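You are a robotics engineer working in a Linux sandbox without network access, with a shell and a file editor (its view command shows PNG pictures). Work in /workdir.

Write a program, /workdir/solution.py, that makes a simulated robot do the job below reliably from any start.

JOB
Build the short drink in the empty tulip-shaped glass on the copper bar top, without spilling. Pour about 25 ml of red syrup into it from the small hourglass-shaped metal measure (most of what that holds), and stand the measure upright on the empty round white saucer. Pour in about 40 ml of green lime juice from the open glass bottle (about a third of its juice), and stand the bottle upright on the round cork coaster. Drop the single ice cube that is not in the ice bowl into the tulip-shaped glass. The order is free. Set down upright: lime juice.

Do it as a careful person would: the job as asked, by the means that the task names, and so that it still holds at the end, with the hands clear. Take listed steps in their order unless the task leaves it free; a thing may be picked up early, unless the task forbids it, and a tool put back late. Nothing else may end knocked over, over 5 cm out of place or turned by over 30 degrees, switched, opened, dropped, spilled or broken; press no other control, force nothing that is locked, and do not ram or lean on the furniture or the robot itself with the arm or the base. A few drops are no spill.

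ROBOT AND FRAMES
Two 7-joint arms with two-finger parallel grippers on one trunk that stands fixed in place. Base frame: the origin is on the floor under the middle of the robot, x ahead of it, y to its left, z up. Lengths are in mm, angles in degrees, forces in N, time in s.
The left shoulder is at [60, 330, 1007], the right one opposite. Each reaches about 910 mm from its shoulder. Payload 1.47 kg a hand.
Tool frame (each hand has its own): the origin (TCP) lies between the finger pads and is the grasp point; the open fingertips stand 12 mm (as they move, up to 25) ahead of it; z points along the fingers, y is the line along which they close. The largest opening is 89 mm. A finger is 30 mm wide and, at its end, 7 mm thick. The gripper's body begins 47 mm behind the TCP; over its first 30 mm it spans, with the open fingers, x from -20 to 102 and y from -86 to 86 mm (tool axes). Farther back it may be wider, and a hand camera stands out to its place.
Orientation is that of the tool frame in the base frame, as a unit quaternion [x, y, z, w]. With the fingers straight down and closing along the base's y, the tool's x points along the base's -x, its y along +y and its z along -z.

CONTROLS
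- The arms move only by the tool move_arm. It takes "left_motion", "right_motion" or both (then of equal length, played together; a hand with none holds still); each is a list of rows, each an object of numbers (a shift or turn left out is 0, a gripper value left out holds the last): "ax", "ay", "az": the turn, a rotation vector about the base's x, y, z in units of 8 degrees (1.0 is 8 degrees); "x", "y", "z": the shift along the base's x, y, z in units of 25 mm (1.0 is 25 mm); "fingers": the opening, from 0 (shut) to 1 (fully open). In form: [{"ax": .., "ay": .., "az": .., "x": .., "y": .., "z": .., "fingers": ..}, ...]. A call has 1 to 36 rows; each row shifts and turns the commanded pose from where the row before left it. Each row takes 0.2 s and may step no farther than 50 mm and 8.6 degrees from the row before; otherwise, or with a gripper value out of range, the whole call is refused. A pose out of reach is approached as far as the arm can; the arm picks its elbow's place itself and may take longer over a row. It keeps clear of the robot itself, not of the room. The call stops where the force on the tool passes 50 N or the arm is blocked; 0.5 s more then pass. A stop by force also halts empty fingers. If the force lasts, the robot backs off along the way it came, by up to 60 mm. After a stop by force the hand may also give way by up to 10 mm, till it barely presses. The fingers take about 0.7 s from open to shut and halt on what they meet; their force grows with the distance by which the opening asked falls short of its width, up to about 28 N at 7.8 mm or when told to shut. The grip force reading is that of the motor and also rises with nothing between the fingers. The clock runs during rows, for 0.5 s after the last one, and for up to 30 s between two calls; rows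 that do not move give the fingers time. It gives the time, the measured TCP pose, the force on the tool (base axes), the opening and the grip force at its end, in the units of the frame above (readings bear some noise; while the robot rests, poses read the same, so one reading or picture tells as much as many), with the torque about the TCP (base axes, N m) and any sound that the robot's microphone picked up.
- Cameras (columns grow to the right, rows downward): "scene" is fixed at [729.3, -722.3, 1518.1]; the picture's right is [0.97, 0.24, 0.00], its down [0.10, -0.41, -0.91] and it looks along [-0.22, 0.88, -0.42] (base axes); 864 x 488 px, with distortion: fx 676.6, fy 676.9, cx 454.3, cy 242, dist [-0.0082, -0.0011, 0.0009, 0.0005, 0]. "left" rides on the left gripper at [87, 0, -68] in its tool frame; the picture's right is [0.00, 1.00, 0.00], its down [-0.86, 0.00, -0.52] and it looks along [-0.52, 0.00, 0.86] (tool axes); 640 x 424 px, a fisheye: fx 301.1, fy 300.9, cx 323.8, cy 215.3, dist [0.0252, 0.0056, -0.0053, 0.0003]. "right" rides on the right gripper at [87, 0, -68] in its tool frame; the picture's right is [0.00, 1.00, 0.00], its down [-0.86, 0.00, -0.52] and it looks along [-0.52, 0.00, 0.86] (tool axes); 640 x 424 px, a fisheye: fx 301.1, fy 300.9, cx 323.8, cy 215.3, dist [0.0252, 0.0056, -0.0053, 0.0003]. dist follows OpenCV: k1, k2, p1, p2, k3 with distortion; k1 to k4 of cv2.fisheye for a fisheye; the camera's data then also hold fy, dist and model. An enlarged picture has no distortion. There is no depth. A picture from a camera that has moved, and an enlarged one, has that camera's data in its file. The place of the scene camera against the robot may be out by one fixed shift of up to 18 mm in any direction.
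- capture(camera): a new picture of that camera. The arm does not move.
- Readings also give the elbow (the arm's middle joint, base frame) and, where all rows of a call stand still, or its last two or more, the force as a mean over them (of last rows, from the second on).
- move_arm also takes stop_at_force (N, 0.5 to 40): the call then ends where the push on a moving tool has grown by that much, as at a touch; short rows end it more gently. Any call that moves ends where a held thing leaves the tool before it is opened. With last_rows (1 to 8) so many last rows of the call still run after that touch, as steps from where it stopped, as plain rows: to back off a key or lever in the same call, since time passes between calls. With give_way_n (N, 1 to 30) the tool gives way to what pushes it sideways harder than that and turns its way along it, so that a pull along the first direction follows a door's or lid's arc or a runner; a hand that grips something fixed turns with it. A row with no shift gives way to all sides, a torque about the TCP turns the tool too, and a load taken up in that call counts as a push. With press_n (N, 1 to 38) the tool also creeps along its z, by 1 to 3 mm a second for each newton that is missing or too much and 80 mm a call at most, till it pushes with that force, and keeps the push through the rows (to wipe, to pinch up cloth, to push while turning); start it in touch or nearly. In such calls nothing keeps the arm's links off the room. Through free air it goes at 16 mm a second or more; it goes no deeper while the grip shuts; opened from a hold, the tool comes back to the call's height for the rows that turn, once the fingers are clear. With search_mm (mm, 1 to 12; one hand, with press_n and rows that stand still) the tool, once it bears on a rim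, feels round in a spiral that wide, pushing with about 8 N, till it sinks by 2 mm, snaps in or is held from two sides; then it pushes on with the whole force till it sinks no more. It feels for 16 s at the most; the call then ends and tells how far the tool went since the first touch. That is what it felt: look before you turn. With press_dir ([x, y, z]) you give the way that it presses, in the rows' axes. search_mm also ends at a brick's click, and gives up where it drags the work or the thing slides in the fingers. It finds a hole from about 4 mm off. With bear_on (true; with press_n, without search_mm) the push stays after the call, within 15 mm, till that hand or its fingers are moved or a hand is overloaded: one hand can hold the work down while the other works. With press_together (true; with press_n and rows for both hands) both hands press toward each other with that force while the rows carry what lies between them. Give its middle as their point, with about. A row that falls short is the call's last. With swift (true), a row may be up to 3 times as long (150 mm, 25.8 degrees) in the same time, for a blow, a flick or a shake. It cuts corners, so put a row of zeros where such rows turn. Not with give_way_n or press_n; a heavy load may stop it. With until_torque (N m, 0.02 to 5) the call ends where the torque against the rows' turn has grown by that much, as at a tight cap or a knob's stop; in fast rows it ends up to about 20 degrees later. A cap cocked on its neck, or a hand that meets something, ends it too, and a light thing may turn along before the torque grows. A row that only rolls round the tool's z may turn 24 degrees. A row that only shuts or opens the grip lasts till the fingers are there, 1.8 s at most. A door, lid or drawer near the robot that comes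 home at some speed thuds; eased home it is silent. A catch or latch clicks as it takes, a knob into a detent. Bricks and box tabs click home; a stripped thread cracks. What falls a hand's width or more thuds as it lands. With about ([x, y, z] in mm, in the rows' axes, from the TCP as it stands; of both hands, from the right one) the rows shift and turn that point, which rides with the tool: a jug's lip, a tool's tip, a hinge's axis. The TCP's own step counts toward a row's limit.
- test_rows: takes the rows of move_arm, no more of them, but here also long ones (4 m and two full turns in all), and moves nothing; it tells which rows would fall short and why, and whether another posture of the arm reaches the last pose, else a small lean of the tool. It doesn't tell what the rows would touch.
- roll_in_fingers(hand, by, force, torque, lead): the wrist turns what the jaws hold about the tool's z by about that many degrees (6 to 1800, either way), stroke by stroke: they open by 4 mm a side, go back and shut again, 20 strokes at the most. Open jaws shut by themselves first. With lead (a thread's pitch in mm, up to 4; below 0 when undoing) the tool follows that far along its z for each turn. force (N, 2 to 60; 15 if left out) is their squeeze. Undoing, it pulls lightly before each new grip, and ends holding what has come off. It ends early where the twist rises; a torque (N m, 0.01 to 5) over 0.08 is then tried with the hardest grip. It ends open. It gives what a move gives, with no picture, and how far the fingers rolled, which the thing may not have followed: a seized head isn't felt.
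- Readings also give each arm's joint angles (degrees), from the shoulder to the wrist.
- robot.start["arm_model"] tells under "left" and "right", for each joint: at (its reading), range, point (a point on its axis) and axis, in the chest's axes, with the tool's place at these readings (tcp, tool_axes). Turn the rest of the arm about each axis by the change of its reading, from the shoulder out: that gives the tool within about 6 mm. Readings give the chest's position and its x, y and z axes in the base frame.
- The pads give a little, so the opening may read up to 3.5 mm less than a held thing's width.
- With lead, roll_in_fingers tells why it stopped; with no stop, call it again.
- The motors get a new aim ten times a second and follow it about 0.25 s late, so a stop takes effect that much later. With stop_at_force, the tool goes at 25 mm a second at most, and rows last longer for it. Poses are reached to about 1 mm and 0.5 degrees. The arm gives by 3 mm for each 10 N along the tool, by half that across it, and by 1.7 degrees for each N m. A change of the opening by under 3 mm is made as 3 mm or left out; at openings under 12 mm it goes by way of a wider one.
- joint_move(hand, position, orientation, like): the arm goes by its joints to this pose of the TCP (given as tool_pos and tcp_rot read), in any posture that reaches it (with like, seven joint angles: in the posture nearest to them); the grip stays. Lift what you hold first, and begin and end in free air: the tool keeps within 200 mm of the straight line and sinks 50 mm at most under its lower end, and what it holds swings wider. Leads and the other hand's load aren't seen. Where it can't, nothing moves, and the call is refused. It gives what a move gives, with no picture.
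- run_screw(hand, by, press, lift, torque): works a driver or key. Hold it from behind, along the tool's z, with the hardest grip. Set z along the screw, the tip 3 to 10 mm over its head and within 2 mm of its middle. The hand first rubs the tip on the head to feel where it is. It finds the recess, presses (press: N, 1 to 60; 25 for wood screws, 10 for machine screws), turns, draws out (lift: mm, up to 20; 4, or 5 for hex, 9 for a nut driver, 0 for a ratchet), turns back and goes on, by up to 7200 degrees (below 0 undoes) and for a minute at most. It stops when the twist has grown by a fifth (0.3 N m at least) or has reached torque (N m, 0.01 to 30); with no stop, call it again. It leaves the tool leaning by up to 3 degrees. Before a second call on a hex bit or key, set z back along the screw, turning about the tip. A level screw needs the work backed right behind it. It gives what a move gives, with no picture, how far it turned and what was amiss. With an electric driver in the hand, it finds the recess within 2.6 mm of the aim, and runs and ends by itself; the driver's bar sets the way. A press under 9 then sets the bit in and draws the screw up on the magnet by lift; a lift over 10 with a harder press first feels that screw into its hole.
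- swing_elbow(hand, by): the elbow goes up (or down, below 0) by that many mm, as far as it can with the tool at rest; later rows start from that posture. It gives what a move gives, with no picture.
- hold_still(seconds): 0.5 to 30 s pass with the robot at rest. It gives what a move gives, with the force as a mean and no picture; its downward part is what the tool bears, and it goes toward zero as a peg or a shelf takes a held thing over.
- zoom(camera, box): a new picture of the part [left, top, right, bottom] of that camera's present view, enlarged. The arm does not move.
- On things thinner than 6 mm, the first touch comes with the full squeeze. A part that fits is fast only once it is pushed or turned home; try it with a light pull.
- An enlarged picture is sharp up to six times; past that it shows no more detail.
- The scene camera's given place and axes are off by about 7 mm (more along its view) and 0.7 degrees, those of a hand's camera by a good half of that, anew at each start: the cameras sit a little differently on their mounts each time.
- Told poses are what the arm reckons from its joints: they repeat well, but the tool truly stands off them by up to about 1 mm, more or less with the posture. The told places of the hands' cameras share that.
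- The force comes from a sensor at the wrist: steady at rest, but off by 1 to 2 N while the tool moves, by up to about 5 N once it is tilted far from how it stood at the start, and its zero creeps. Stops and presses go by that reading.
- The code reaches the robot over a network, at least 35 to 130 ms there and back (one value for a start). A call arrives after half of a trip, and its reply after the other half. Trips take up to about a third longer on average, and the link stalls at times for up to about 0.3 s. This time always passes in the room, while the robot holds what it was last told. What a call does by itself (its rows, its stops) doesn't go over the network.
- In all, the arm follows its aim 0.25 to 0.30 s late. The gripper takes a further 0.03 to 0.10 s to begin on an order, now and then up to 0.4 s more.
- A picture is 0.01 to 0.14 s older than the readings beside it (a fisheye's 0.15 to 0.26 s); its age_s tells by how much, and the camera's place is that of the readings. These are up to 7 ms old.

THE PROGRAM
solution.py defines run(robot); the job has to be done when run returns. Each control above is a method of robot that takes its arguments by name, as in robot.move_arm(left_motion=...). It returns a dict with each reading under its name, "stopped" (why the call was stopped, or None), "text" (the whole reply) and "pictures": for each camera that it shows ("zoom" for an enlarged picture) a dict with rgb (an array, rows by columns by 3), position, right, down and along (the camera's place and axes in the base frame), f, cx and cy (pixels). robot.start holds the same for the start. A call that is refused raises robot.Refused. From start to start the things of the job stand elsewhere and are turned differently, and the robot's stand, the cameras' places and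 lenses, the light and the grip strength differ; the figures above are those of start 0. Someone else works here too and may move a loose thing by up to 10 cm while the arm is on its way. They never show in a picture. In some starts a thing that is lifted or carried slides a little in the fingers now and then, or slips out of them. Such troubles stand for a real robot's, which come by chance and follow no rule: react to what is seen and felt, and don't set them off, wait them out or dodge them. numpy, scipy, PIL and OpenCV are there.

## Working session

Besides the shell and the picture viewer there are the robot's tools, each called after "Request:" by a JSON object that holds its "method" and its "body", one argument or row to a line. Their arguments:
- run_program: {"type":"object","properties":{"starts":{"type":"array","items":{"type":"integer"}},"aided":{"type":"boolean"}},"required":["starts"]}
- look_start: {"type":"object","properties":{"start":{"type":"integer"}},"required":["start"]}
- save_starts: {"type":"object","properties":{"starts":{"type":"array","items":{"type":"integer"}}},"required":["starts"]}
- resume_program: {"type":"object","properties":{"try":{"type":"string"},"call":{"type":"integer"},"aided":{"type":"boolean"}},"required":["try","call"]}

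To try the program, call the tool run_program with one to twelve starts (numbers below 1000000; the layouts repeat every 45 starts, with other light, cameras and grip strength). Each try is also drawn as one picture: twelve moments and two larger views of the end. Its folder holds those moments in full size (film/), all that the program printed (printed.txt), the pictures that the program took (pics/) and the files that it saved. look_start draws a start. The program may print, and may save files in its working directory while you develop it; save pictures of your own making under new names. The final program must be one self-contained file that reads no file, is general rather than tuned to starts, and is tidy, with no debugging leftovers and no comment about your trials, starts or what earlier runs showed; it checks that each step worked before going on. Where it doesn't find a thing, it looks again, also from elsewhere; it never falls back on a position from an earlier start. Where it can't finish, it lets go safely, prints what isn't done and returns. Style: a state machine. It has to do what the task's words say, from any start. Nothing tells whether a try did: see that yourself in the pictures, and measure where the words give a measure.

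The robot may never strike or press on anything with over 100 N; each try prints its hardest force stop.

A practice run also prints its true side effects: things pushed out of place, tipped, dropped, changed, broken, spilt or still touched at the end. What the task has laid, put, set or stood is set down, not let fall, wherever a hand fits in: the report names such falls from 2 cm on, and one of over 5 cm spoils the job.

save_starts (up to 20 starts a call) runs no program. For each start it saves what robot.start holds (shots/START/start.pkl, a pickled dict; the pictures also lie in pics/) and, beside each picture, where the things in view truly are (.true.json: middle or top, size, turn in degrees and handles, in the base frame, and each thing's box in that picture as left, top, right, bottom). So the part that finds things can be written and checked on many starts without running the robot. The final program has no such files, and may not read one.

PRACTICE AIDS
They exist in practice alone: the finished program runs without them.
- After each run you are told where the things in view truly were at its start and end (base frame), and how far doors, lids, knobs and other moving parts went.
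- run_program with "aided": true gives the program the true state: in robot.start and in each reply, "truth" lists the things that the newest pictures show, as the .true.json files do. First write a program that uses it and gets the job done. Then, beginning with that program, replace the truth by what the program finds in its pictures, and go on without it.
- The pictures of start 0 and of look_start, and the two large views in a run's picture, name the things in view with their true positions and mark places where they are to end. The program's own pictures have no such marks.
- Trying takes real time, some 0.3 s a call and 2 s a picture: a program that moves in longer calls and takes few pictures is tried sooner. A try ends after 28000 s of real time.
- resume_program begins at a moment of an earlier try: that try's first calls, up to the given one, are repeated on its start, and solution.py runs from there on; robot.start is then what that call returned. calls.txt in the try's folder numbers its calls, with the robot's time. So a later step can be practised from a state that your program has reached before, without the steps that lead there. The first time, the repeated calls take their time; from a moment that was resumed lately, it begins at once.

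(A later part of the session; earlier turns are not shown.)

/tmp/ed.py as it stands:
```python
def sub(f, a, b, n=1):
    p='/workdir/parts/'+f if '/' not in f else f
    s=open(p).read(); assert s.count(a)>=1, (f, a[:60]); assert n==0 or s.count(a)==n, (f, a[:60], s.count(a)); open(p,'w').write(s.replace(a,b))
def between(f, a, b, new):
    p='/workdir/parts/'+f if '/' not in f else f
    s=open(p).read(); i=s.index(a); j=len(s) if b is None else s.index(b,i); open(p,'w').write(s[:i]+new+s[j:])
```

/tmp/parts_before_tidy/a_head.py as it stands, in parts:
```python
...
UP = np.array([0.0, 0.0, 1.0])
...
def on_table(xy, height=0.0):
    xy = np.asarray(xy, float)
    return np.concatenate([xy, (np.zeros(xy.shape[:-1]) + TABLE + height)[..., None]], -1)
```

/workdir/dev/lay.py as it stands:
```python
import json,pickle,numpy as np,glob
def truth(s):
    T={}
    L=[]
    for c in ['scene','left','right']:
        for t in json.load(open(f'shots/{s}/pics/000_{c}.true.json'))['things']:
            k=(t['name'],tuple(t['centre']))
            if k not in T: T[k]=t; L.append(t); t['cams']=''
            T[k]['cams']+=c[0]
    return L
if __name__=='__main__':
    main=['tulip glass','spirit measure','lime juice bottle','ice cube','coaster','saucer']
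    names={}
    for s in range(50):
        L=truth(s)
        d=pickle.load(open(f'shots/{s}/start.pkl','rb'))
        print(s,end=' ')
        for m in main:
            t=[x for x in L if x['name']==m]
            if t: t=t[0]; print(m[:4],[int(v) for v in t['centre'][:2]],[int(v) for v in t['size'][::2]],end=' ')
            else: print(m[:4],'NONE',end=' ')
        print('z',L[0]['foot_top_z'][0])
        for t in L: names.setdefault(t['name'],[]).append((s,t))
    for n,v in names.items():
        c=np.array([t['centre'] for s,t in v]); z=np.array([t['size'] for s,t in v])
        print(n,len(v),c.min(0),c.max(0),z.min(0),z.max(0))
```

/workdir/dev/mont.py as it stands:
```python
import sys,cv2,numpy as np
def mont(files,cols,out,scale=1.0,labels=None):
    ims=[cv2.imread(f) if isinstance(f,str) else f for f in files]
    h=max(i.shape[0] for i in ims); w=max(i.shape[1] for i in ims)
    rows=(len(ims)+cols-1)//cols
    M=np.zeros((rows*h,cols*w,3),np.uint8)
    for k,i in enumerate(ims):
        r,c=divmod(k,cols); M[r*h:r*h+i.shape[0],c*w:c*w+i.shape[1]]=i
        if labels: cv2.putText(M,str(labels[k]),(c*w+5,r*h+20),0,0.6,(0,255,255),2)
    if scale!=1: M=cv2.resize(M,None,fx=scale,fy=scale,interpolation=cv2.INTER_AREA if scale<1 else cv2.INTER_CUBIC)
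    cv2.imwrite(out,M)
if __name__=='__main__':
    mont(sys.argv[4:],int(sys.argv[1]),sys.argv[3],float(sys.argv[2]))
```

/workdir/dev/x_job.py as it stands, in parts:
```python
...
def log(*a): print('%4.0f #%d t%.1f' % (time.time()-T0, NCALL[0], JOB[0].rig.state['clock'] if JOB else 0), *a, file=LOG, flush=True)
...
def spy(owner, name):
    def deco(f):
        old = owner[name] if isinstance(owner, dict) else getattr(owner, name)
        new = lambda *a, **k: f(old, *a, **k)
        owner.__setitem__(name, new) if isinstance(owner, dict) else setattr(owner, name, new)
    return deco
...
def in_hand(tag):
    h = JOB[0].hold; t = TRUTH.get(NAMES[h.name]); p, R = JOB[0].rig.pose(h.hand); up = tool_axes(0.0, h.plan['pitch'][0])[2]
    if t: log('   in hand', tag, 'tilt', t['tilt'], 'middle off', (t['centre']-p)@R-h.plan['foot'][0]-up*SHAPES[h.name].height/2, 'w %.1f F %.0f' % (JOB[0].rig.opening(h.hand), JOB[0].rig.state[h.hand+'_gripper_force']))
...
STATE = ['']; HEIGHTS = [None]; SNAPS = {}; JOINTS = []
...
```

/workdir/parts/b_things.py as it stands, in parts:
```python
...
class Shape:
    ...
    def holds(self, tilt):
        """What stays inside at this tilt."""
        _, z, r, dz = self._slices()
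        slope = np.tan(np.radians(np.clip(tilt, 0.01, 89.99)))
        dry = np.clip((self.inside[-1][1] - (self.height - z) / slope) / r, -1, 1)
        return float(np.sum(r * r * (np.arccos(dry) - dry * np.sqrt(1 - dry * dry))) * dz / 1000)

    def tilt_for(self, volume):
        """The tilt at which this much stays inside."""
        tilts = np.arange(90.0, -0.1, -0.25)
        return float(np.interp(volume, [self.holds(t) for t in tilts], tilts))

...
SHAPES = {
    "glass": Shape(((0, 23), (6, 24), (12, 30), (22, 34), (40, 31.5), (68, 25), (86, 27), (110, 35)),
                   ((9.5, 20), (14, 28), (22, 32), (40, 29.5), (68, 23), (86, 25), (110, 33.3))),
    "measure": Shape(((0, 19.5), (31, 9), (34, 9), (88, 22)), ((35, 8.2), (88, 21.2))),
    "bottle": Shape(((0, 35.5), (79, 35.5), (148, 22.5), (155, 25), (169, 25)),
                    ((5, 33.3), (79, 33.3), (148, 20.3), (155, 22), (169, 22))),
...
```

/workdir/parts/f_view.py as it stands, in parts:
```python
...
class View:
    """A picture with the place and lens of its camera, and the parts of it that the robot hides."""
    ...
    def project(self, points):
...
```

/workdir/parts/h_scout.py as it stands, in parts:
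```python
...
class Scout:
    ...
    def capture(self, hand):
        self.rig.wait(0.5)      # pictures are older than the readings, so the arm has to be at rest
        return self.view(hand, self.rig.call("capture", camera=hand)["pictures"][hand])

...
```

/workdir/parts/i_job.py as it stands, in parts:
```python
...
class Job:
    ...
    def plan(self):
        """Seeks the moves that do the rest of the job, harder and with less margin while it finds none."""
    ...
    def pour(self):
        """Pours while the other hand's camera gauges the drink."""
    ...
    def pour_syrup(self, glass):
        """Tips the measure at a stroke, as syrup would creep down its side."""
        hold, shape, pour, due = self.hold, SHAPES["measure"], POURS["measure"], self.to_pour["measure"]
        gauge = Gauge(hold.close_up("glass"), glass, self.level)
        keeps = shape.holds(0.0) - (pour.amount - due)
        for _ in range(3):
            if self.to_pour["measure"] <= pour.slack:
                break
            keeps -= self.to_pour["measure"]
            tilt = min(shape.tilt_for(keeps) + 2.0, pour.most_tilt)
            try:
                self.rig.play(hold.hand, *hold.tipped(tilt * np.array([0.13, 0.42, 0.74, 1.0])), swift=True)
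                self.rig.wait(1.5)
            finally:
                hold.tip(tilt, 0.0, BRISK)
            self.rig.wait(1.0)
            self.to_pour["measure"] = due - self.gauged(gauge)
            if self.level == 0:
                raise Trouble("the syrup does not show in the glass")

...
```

View /workdir/view/a.png

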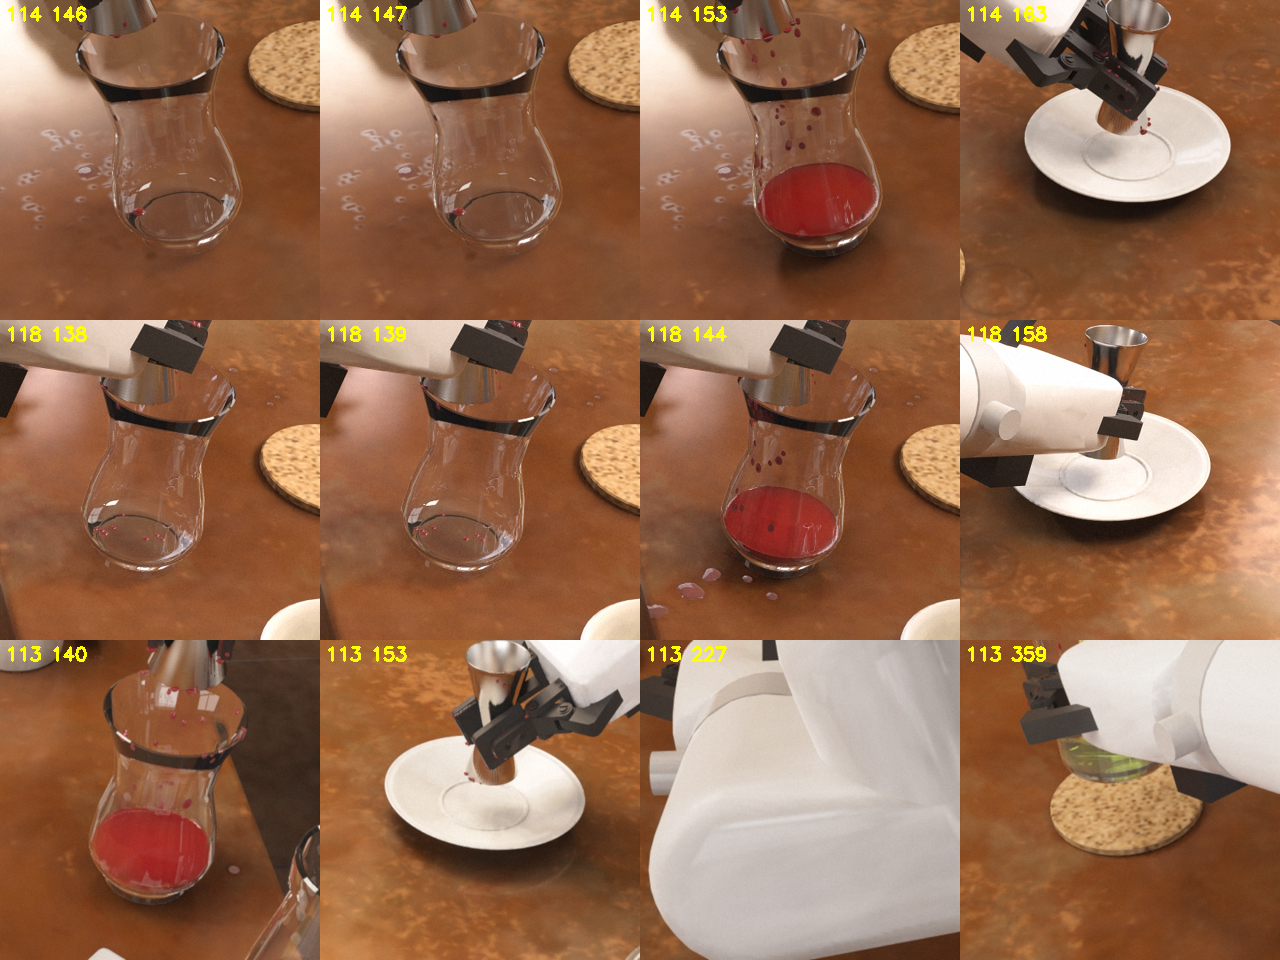

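```bash
cd /workdir; export OMP_NUM_THREADS=1 OPENBLAS_NUM_THREADS=1; python3 dev/verify.py 051 103:0,0 2>&1 | cut -c1-100; cat > /tmp/m2.py <<'EOF'
exec(open('/workdir/dev/env.py').read())
import json,os
from lay import truth
def load(f):
    p=json.load(open(f)); p['rgb']=cv2.imread(f[:-4]+'png')[...,::-1].copy(); return View(p,'zoom',np.array([[0,0,-5000.,1]]))
M=SHAPES['measure']; print([(t,round(M.holds(t),1)) for t in (0,45,50,52,54,56,58,60,62,65)], M.tilt_for(M.holds(0)-25))
ims=[];lab=[]
for d in sorted(glob.glob('/workdir/runs/051_*')+glob.glob('/workdir/runs/065_*')):
    s=int(d.split('start')[1]); m=on_table([t for t in truth(s%45) if t['name']=='spirit measure'][0]['centre'][:2])
    best=None
    for f in sorted(glob.glob(d+'/pics/*.json')):
        if 'zoom' in f: break
        if 'scene' in f: continue
        p=json.load(open(f)); dist=np.linalg.norm(np.array(p['position'])-m-88*UP)
        if dist<260 and best is None:
            v=load(f); c=v.project(m+88*UP)
            if 30<c[0]<610 and 30<c[1]<400 and np.array(p['position'])[2]<1290: best=(v,c,dist)
    if best is None: print(s,'none'); continue
    v,c,dist=best; k=250/(v.focal[0]*64/dist)
    im=cv2.warpAffine(v.rgb[...,::-1].copy(),np.array([[k,0,125-k*c[0]],[0,k,125-k*c[1]]]),(250,250),flags=cv2.INTER_CUBIC)
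    ims.append(im); lab.append(f'{s} p%.0f'%(np.degrees(np.arcsin(-v.axes[2][2]))-31))
mont(ims,5,'/workdir/view/a.png',1.0,lab)
EOF
python3 /tmp/m2.py
```

```text
100 syrup 0.0->20.3 mm: 26 | juice 20.5->33.9 mm: 0 10 23 33 41 | total 67
101 syrup 0.0->20.2 mm: 25 | juice 20.5->33.0 mm: 0 4 20 38 | total 65
102 syrup 0.0->19.2 mm: 22 | juice 20.6->33.9 mm: 0 9 22 30 41 | total 67
103  | total 0
104 syrup 0.0->20.6 mm: 26 | juice 20.3->33.3 mm: 0 6 22 36 40 | total 65
105 syrup 0.0->21.0 mm: 28 | juice 20.5->33.8 mm: 0 6 22 28 41 | total 67
106 syrup 0.0->19.9 mm: 24 | juice 19.2->32.1 mm: 0 0 25 40 | total 62
107 syrup 0.0->21.0 mm: 28 | juice 20.6->33.4 mm: 0 7 22 32 39 | total 66
108 syrup 0.0->21.6 mm: 30 | juice 21.7->34.9 mm: 0 7 18 32 40 | total 70
109 syrup 0.0->21.1 mm: 28 | juice 22.2->34.6 mm: 0 0 19 33 38 | total 69
[(0, 38.3), (45, 16.8), (50, 14.1), (52, 13.0), (54, 11.8), (56, 10.6), (58, 9.4), (60, 8.1), (62, 6.8), (65, 4.8)] 51.423046216350095
```

View /workdir/view/a.png

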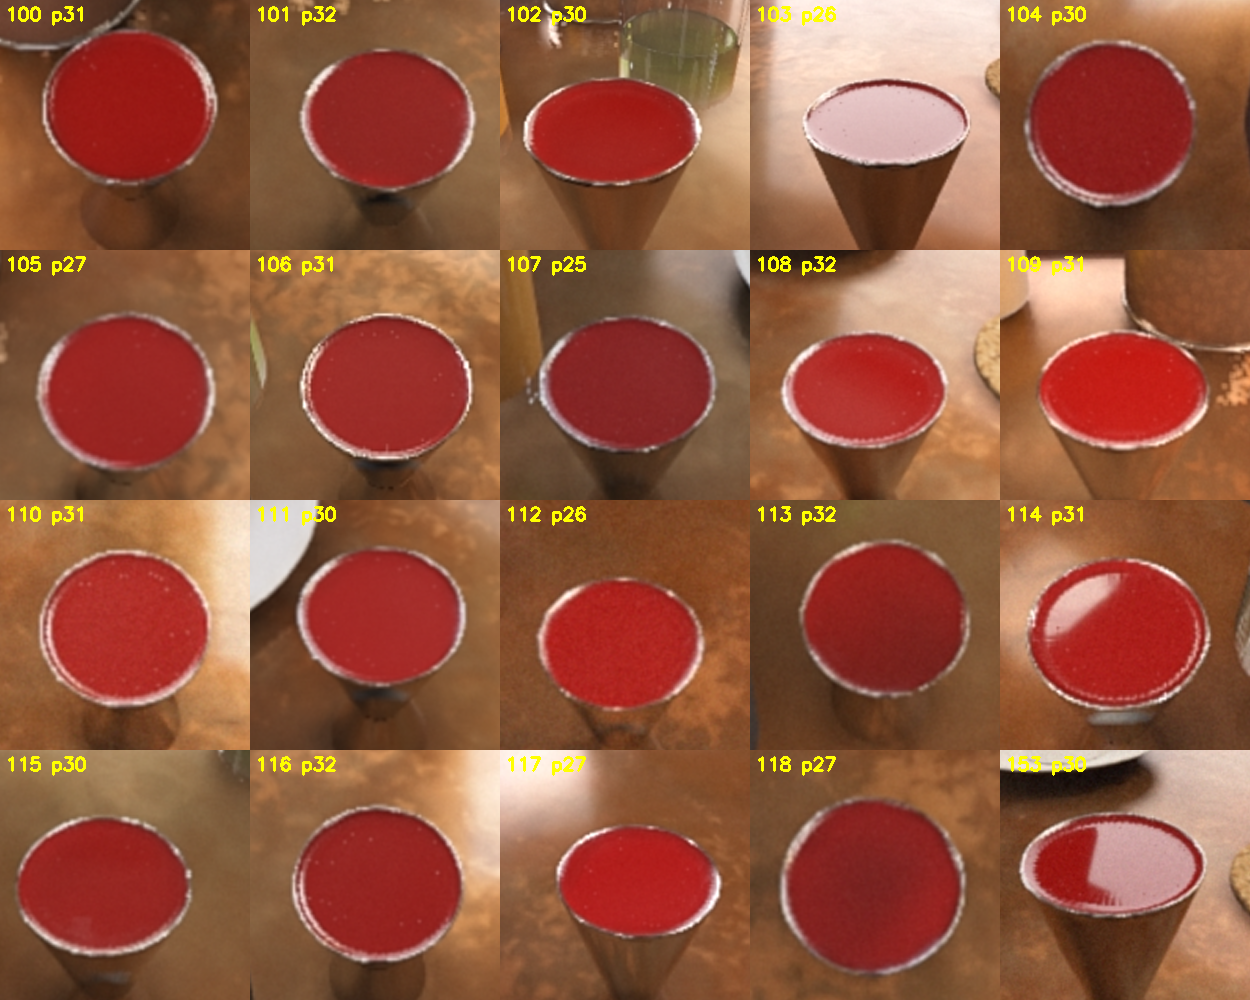

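```bash
cd /workdir; cat dev/x_job.py; cat dev/build.py; cat dev/x_from.py; cat /tmp/sm.py; df -h . | tail -1; du -sh runs
```

```text
import pickle, sys, time, traceback
NAMES = {'glass':'tulip glass','measure':'spirit measure','bottle':'lime juice bottle','cube':'ice cube','coaster':'coaster','saucer':'saucer'}
LOG = open('log.txt', 'w'); T0 = time.time(); NCALL = [0]; TRUTH = {}; SHOTS = []; JOB = []; STEPS = []
np.set_printoptions(precision=1, suppress=True, linewidth=200)
def log(*a): print('%4.0f #%d t%.1f' % (time.time()-T0, NCALL[0], JOB[0].rig.state['clock'] if JOB else 0), *a, file=LOG, flush=True)
def foot_of(n):
    t = TRUTH.get(NAMES[n]); return None if t is None else np.r_[t['centre'][:2], t['foot_top_z'][0]]
def note_truth(r):
    for t in r.get('truth', []):
        key = t['name'] if t['name'] in NAMES.values() else (t['name'], round(t['centre'][0], -1), round(t['centre'][1], -1))
        if key == 'ice cube' and t['centre'][2] > 975 and t['centre'][1] < -700: continue
        held = NAMES[JOB[0].hold.name] if JOB and JOB[0].hold else None
        if key in NAMES.values() and key in TRUTH and np.linalg.norm(np.subtract(t['centre'], TRUTH[key]['centre'])) > 2.5 and key not in (held, 'ice cube'): log('   MOVED', key, TRUTH[key]['centre'], t['centre'])
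        TRUTH[key] = t
def spy(owner, name):
    def deco(f):
        old = owner[name] if isinstance(owner, dict) else getattr(owner, name)
        new = lambda *a, **k: f(old, *a, **k)
        owner.__setitem__(name, new) if isinstance(owner, dict) else setattr(owner, name, new)
    return deco
G = run.__globals__
@spy(Rig, 'call')
def _(old, self, control, **k):
    try: r = old(self, control, **k)
    except Trouble as e: log('   refused', str(e)[:160]); raise
    note_truth(r); NCALL[0] += 1
    JOINTS.append((NCALL[0], control, k, {h: (self.joints(h), *self.pose(h), self.opening(h), self.state[h+'_gripper_force']) for h in HANDS}))
    extra = [x for x in r['text'].split('\n') if x and not x.startswith(('right_', 'chest', 'left_', 'clock', 'left joints allow', 'right joints allow')) and control not in ('capture', 'zoom')]
    extra = [x[:130] for x in extra if 'as much as was asked' not in x]
    if extra: log('   ', control, extra)
    return r
@spy(Rig, 'joint_step')
def _(old, self, hand, q):
    q0 = self.joints(hand); off = old(self, hand, q); STEPS.append((hand, q0, q, self.joints(hand), off))
    if off > 25: log('   step', hand, 'to', np.degrees(q), 'got', np.degrees(self.joints(hand)), 'off %.0f' % off)
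    return off
@spy(Scout, 'view')
def _(old, self, hand, picture):
    v = old(self, hand, picture); h = JOB[0].hold
    SHOTS.append(dict(picture, hand=hand, state=STATE[0], call=NCALL[0], clock=self.rig.state['clock'], balls=v.balls, poses={s: self.rig.pose(s) for s in HANDS},
        truth={k: TRUTH.get(n) for k, n in NAMES.items()}, hold=h and (h.name, h.hand, {k: h.plan[k][0] for k in ('foot', 'pitch') if len(h.plan)})))
    return v
@spy(Scout, 'aim')
def _(old, self, hand, eye, *a):
    ok = old(self, hand, eye, *a)
    if not ok: log('   no aim', hand, eye)
    return ok
@spy(Scout, 'watch')
def _(old, self, hand, targets, room, balls, outlines):
    old(self, hand, targets, room, balls, outlines); p, R = self.rig.pose(hand); eye = p+R@CAMERA_AT; d = eye-targets.mean(0)
    log('   watch', hand, 'away %.0f elev %.0f from %.0f hidden %.2f' % (np.linalg.norm(d), np.degrees(np.arcsin(unit(d)[2])), bearing(d), hidden_share(eye[None], targets, room, balls)[0]))
@spy(G, 'fit_standing')
def _(old, views, name, foot, *a, **k):
    r = old(views, name, foot, *a, **k)
    if k.get('reach', 0) > 10 and not (STATE[0] == 'pour' and sys._getframe(3).f_code.co_name == 'poured' and r[2] > 0.22): log('   confirm', name, 'match %.2f' % r[2], 'off', (r[0]-foot)[:2], 'err', None if foot_of(name) is None else (r[0]-foot_of(name))[:2])
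    return r
@spy(G, 'fit_sunk')
def _(old, view, name, foot):
    r = old(view, name, foot); t = TRUTH.get(NAMES[name])
    log('   sunk %.1f' % r, *(() if t is None else ('true %.1f' % (foot[2]+SHAPES[name].height/2-t['centre'][2]),)))
    return r
@spy(Gauge, 'poured')
def _(old, self, view):
    z0 = self.level; r = old(self, view); h = JOB[0].hold; R = JOB[0].rig.pose(h.hand)[1]
    log('   level %.1f -> %.1f, poured %.1f ml, was due %.1f' % (z0, self.level, r, JOB[0].to_pour[h.name]))
    return r
@spy(Rig, 'play')
def _(old, self, hand, places, rots, **k):
    arm = self.arms[hand]; q0 = self.joints(hand); r = old(self, hand, places, rots, **k)
    if not r:
        q = arm.follow(q0[None], np.array(places)[None], np.array(rots)[None])[0][0, -1]; d = np.linalg.norm(arm.forward(q)[0]-arm.forward(self.joints(hand))[0], axis=1).max()
        if d > 20: log('   drift %.0f from' % d, np.degrees(q0).round(), 'thought', np.degrees(q).round(), 'got', np.degrees(self.joints(hand)).round())
    return r
def in_hand(tag):
    h = JOB[0].hold; t = TRUTH.get(NAMES[h.name]); p, R = JOB[0].rig.pose(h.hand); up = tool_axes(0.0, h.plan['pitch'][0])[2]
    if t: log('   in hand', tag, 'tilt', t['tilt'], 'middle off', (t['centre']-p)@R-h.plan['foot'][0]-up*SHAPES[h.name].height/2, 'w %.1f F %.0f' % (JOB[0].rig.opening(h.hand), JOB[0].rig.state[h.hand+'_gripper_force']))
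@spy(G, 'cube_share')
def _(old, *a):
    r = old(*a); log('   cube share %.2f' % r); return r
TOPS = []
@spy(G, 'drink_top')
def _(old, *a):
    r = old(*a); TOPS.append(r)
    if STATE[0] == 'drop' and len(TOPS) > 1: log('   top changed %.2f, pale before %.2f after %.2f' % (np.mean(np.abs(r-TOPS[-2]).max(1) > 0.2), *(np.mean(t[:, 1] > np.percentile(t[:, 1], 20)+0.5) for t in TOPS[-2:])))
    return r
@spy(Sweep, 'find')
def _(old, self, name, *a):
    r = old(self, name, *a); log('   find', name, r and r[0], 'err', None if r is None or foot_of(name) is None else (r[0]-foot_of(name))[:2]); return r
@spy(Sweep, 'clutter')
def _(old, self, things):
    H = old(self, things); HEIGHTS[0] = H.astype(np.uint16); np.save('heights%d.npy' % NCALL[0], H.astype(np.float16)); return H
@spy(G, 'plan_moves')
def _(old, *a):
    mv = old(*a); pickle.dump((a[1].things, a[1].cube_yaw, a[2:5]), open('plan%d.pkl' % NCALL[0], 'wb'))
    log('   plan', ' | '.join(f"{m.name[0]}{m.hand[0].upper()}{'P' if m.pours else ''}>{'S' if m.spot is None else m.spot[:2].astype(int)} w{m.plan['width'][0]:.0f} p{m.plan['pitch'][0]:.0f} c{m.plan['cost'][0]:.1f}" for m in mv or [])); return mv
@spy(Rig, 'lower')
def _(old, self, hand, place, rot):
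    old(self, hand, place, rot); log('   lowered', self.pose(hand)[0]-place)
STATE = ['']; HEIGHTS = [None]; SNAPS = {}; JOINTS = []
def plain(b): return None if b is None else {k: np.array(v) for k, v in b.items()}
def snapshot(job, state):
    h = job.hold
    SNAPS[NCALL[0]] = pickle.dumps(dict(state=state, heights=HEIGHTS[0], room=job.room and (job.room.things, job.room.cube_yaw), errors=job.scout.errors, rests=job.scout.rests,
        job={k: v for k, v in vars(job).items() if k not in ('rig', 'scout', 'room', 'moves', 'hold', 'survey')},
        moves=[(m.name, m.pours, m.spot, m.hand, plain(m.plan)) for m in job.moves or []],
        hold=h and {k: plain(v) if k in ('plan', 'hint') else v for k, v in vars(h).items() if k not in ('rig', 'scout', 'room')}))
    pickle.dump(SNAPS, open('snaps.pkl', 'wb'))
def _state(name):
    @spy(Job, name)
    def _(old, self):
        snapshot(self, name); STATE[0] = name; h = self.hold; log(name.upper(), *((h.name, h.hand, 'width %.1f' % self.rig.opening(h.hand)) if h else ()))
        try: return old(self)
        except Trouble as e: log('  TROUBLE', e); raise
for _s in State:
    if _s is not State.DONE: _state(_s.name.lower())
def run(robot):
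    job = MAKE(robot); JOB.append(job); note_truth(robot.start)
    try:
        job.run(); log('END', job.to_pour, job.to_stand); EXTRA(job)
    except Exception: log(traceback.format_exc()[-900:]); raise
    finally:
        pickle.dump((SHOTS, job.scout.errors, TRUTH, STEPS), open('shots.pkl', 'wb')); pickle.dump(JOINTS, open('joints.pkl', 'wb'))
def EXTRA(job): pass
def MAKE(robot): return Job(robot)
import sys,glob
# usage: build.py [dev files...]  -> solution.py
parts=[p for p in sorted(glob.glob('parts/*.py'))]
skip=[a[1:] for a in sys.argv[1:] if a.startswith('-')]
src=''.join(open(p).read().rstrip('\n')+'\n\n\n' for p in parts if p.split('/')[1][0] not in skip).rstrip('\n')+'\n'
for f in sys.argv[1:]:
    if not f.startswith('-'): src+='\n\n'+open(f).read()
open('solution.py','w').write(src); compile(src,'solution.py','exec'); print(len(src.split('\n')),'lines')
def MAKE(robot):
    d = '/workdir/runs/' + FROM[0]; n = FROM[1]; start = int(FROM[0].split('start')[1]); NCALL[0] = n
    robot.start = {**pickle.load(open(f'/workdir/shots/{start}/start.pkl', 'rb')), **robot.hold_still(seconds=0.5), 'pictures': pickle.load(open(f'/workdir/shots/{start}/start.pkl', 'rb'))['pictures']}
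    job = Job(robot)
    try: s = pickle.loads(pickle.load(open(d + '/snaps.pkl', 'rb'))[n])
    except FileNotFoundError:
        things, yaw, (_, to_pour, to_stand) = pickle.load(open(d + f'/plan{n}.pkl', 'rb'))
        s = dict(state='plan', heights=np.load(d + f'/heights{n}.npy'), room=(things, yaw), errors=pickle.load(open(d + '/shots.pkl', 'rb'))[1],
                 rests={h: job.rig.joints(h) for h in HANDS}, job=dict(to_pour=to_pour, to_stand=to_stand), moves=[], hold=None)
    HEIGHTS[0] = s['heights']; vars(job).update(s['job']); job.scout.errors, job.scout.rests = s['errors'], s['rests']
    job.room = s['room'] and Room(Room.field_of(s['heights'].astype(np.float32)), *s['room'])
    job.moves = [Move(*m[:4], Batch(m[4])) for m in s['moves']]
    if s['hold']:
        job.hold = Hold.__new__(Hold); vars(job.hold).update({k: Batch(v) if k in ('plan', 'hint') and v else v for k, v in s['hold'].items()}, rig=job.rig, scout=job.scout, room=job.room)
    first = [State[s['state'].upper()]]; survey = job.survey
    job.survey = lambda: first.pop() if first else survey()
    return job
import sys,glob,re
for d in sorted(glob.glob(f'/workdir/runs/{sys.argv[1]}_*'),key=lambda d:int(d.split('start')[1])):
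    L=open(d+'/log.txt').read().split('\n'); print('==',d.split('start')[1],L[-2][:5],'s')
    rises=[]; 
    for l in L:
        if re.search('plan |TROUBLE|MOVED|drift|step |cube share|Trace|Error|refused',l): print('  ',l[:190])
        m=re.search(r'level (\S+) -> (\S+), poured (\S+)',l)
        if m: rises.append(m.group(3) if m.group(1)!='0.0' else '['+m.group(3)+']')
    j=[float(r) for r in rises if r[0]!='[']
    print('   rises',*rises,'| elev',*[l.split('elev')[1].split()[0]+'/'+l.split()[-1] for l in L if ' watch ' in l],'| sunk',*[l.split('sunk')[1] for l in L if '  sunk' in l],'| top',*[l.split('changed')[1][:5] for l in L if 'top changed' in l],'| min match',min([float(re.search(r'match (\S+)',l).group(1)) for l in L if 'confirm' in l] or [0]),
      '| tilt',*[l.split('tilt')[1].split()[0] for l in L if 'in hand' in l and 'tilt' in l])
/dev/vda        252G   11G   71G  14% /
7.9G	runs
```

```bash
cd /workdir; export OMP_NUM_THREADS=1 OPENBLAS_NUM_THREADS=1; cat > /tmp/e2.py <<'EOF'
exec(open('/tmp/ed.py').read())
sub('i_job.py','min(shape.tilt_for(keeps) + 2.0, pour.most_tilt)','min(shape.tilt_for(keeps) + 0.5, pour.most_tilt)')
EOF
python3 /tmp/e2.py
cat > dev/x_lean.py <<'EOF'
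def peek(tag):
    h = JOB[0].hold
    if h.name == 'measure' or tag != 'poured':
        old, STATE[0] = STATE[0], 'peek ' + tag; JOB[0].scout.capture(h.hand); STATE[0] = old; in_hand(tag)
@spy(Hold, 'grasp')
def _(old, self): old(self); peek('lifted')
@spy(Hold, 'carry')
def _(old, self, step): old(self, step); peek('carried ' + step)
@spy(Job, 'pour_syrup')
def _(old, self, glass):
    log('   side', self.hold.plan['pour_side'], 'pitch', self.hold.plan['pitch'], 'ahead', self.hold.plan['foot']); old(self, glass); peek('poured')
EOF
python3 dev/build.py dev/x_job.py dev/x_lean.py
```

```text
2091 lines
```

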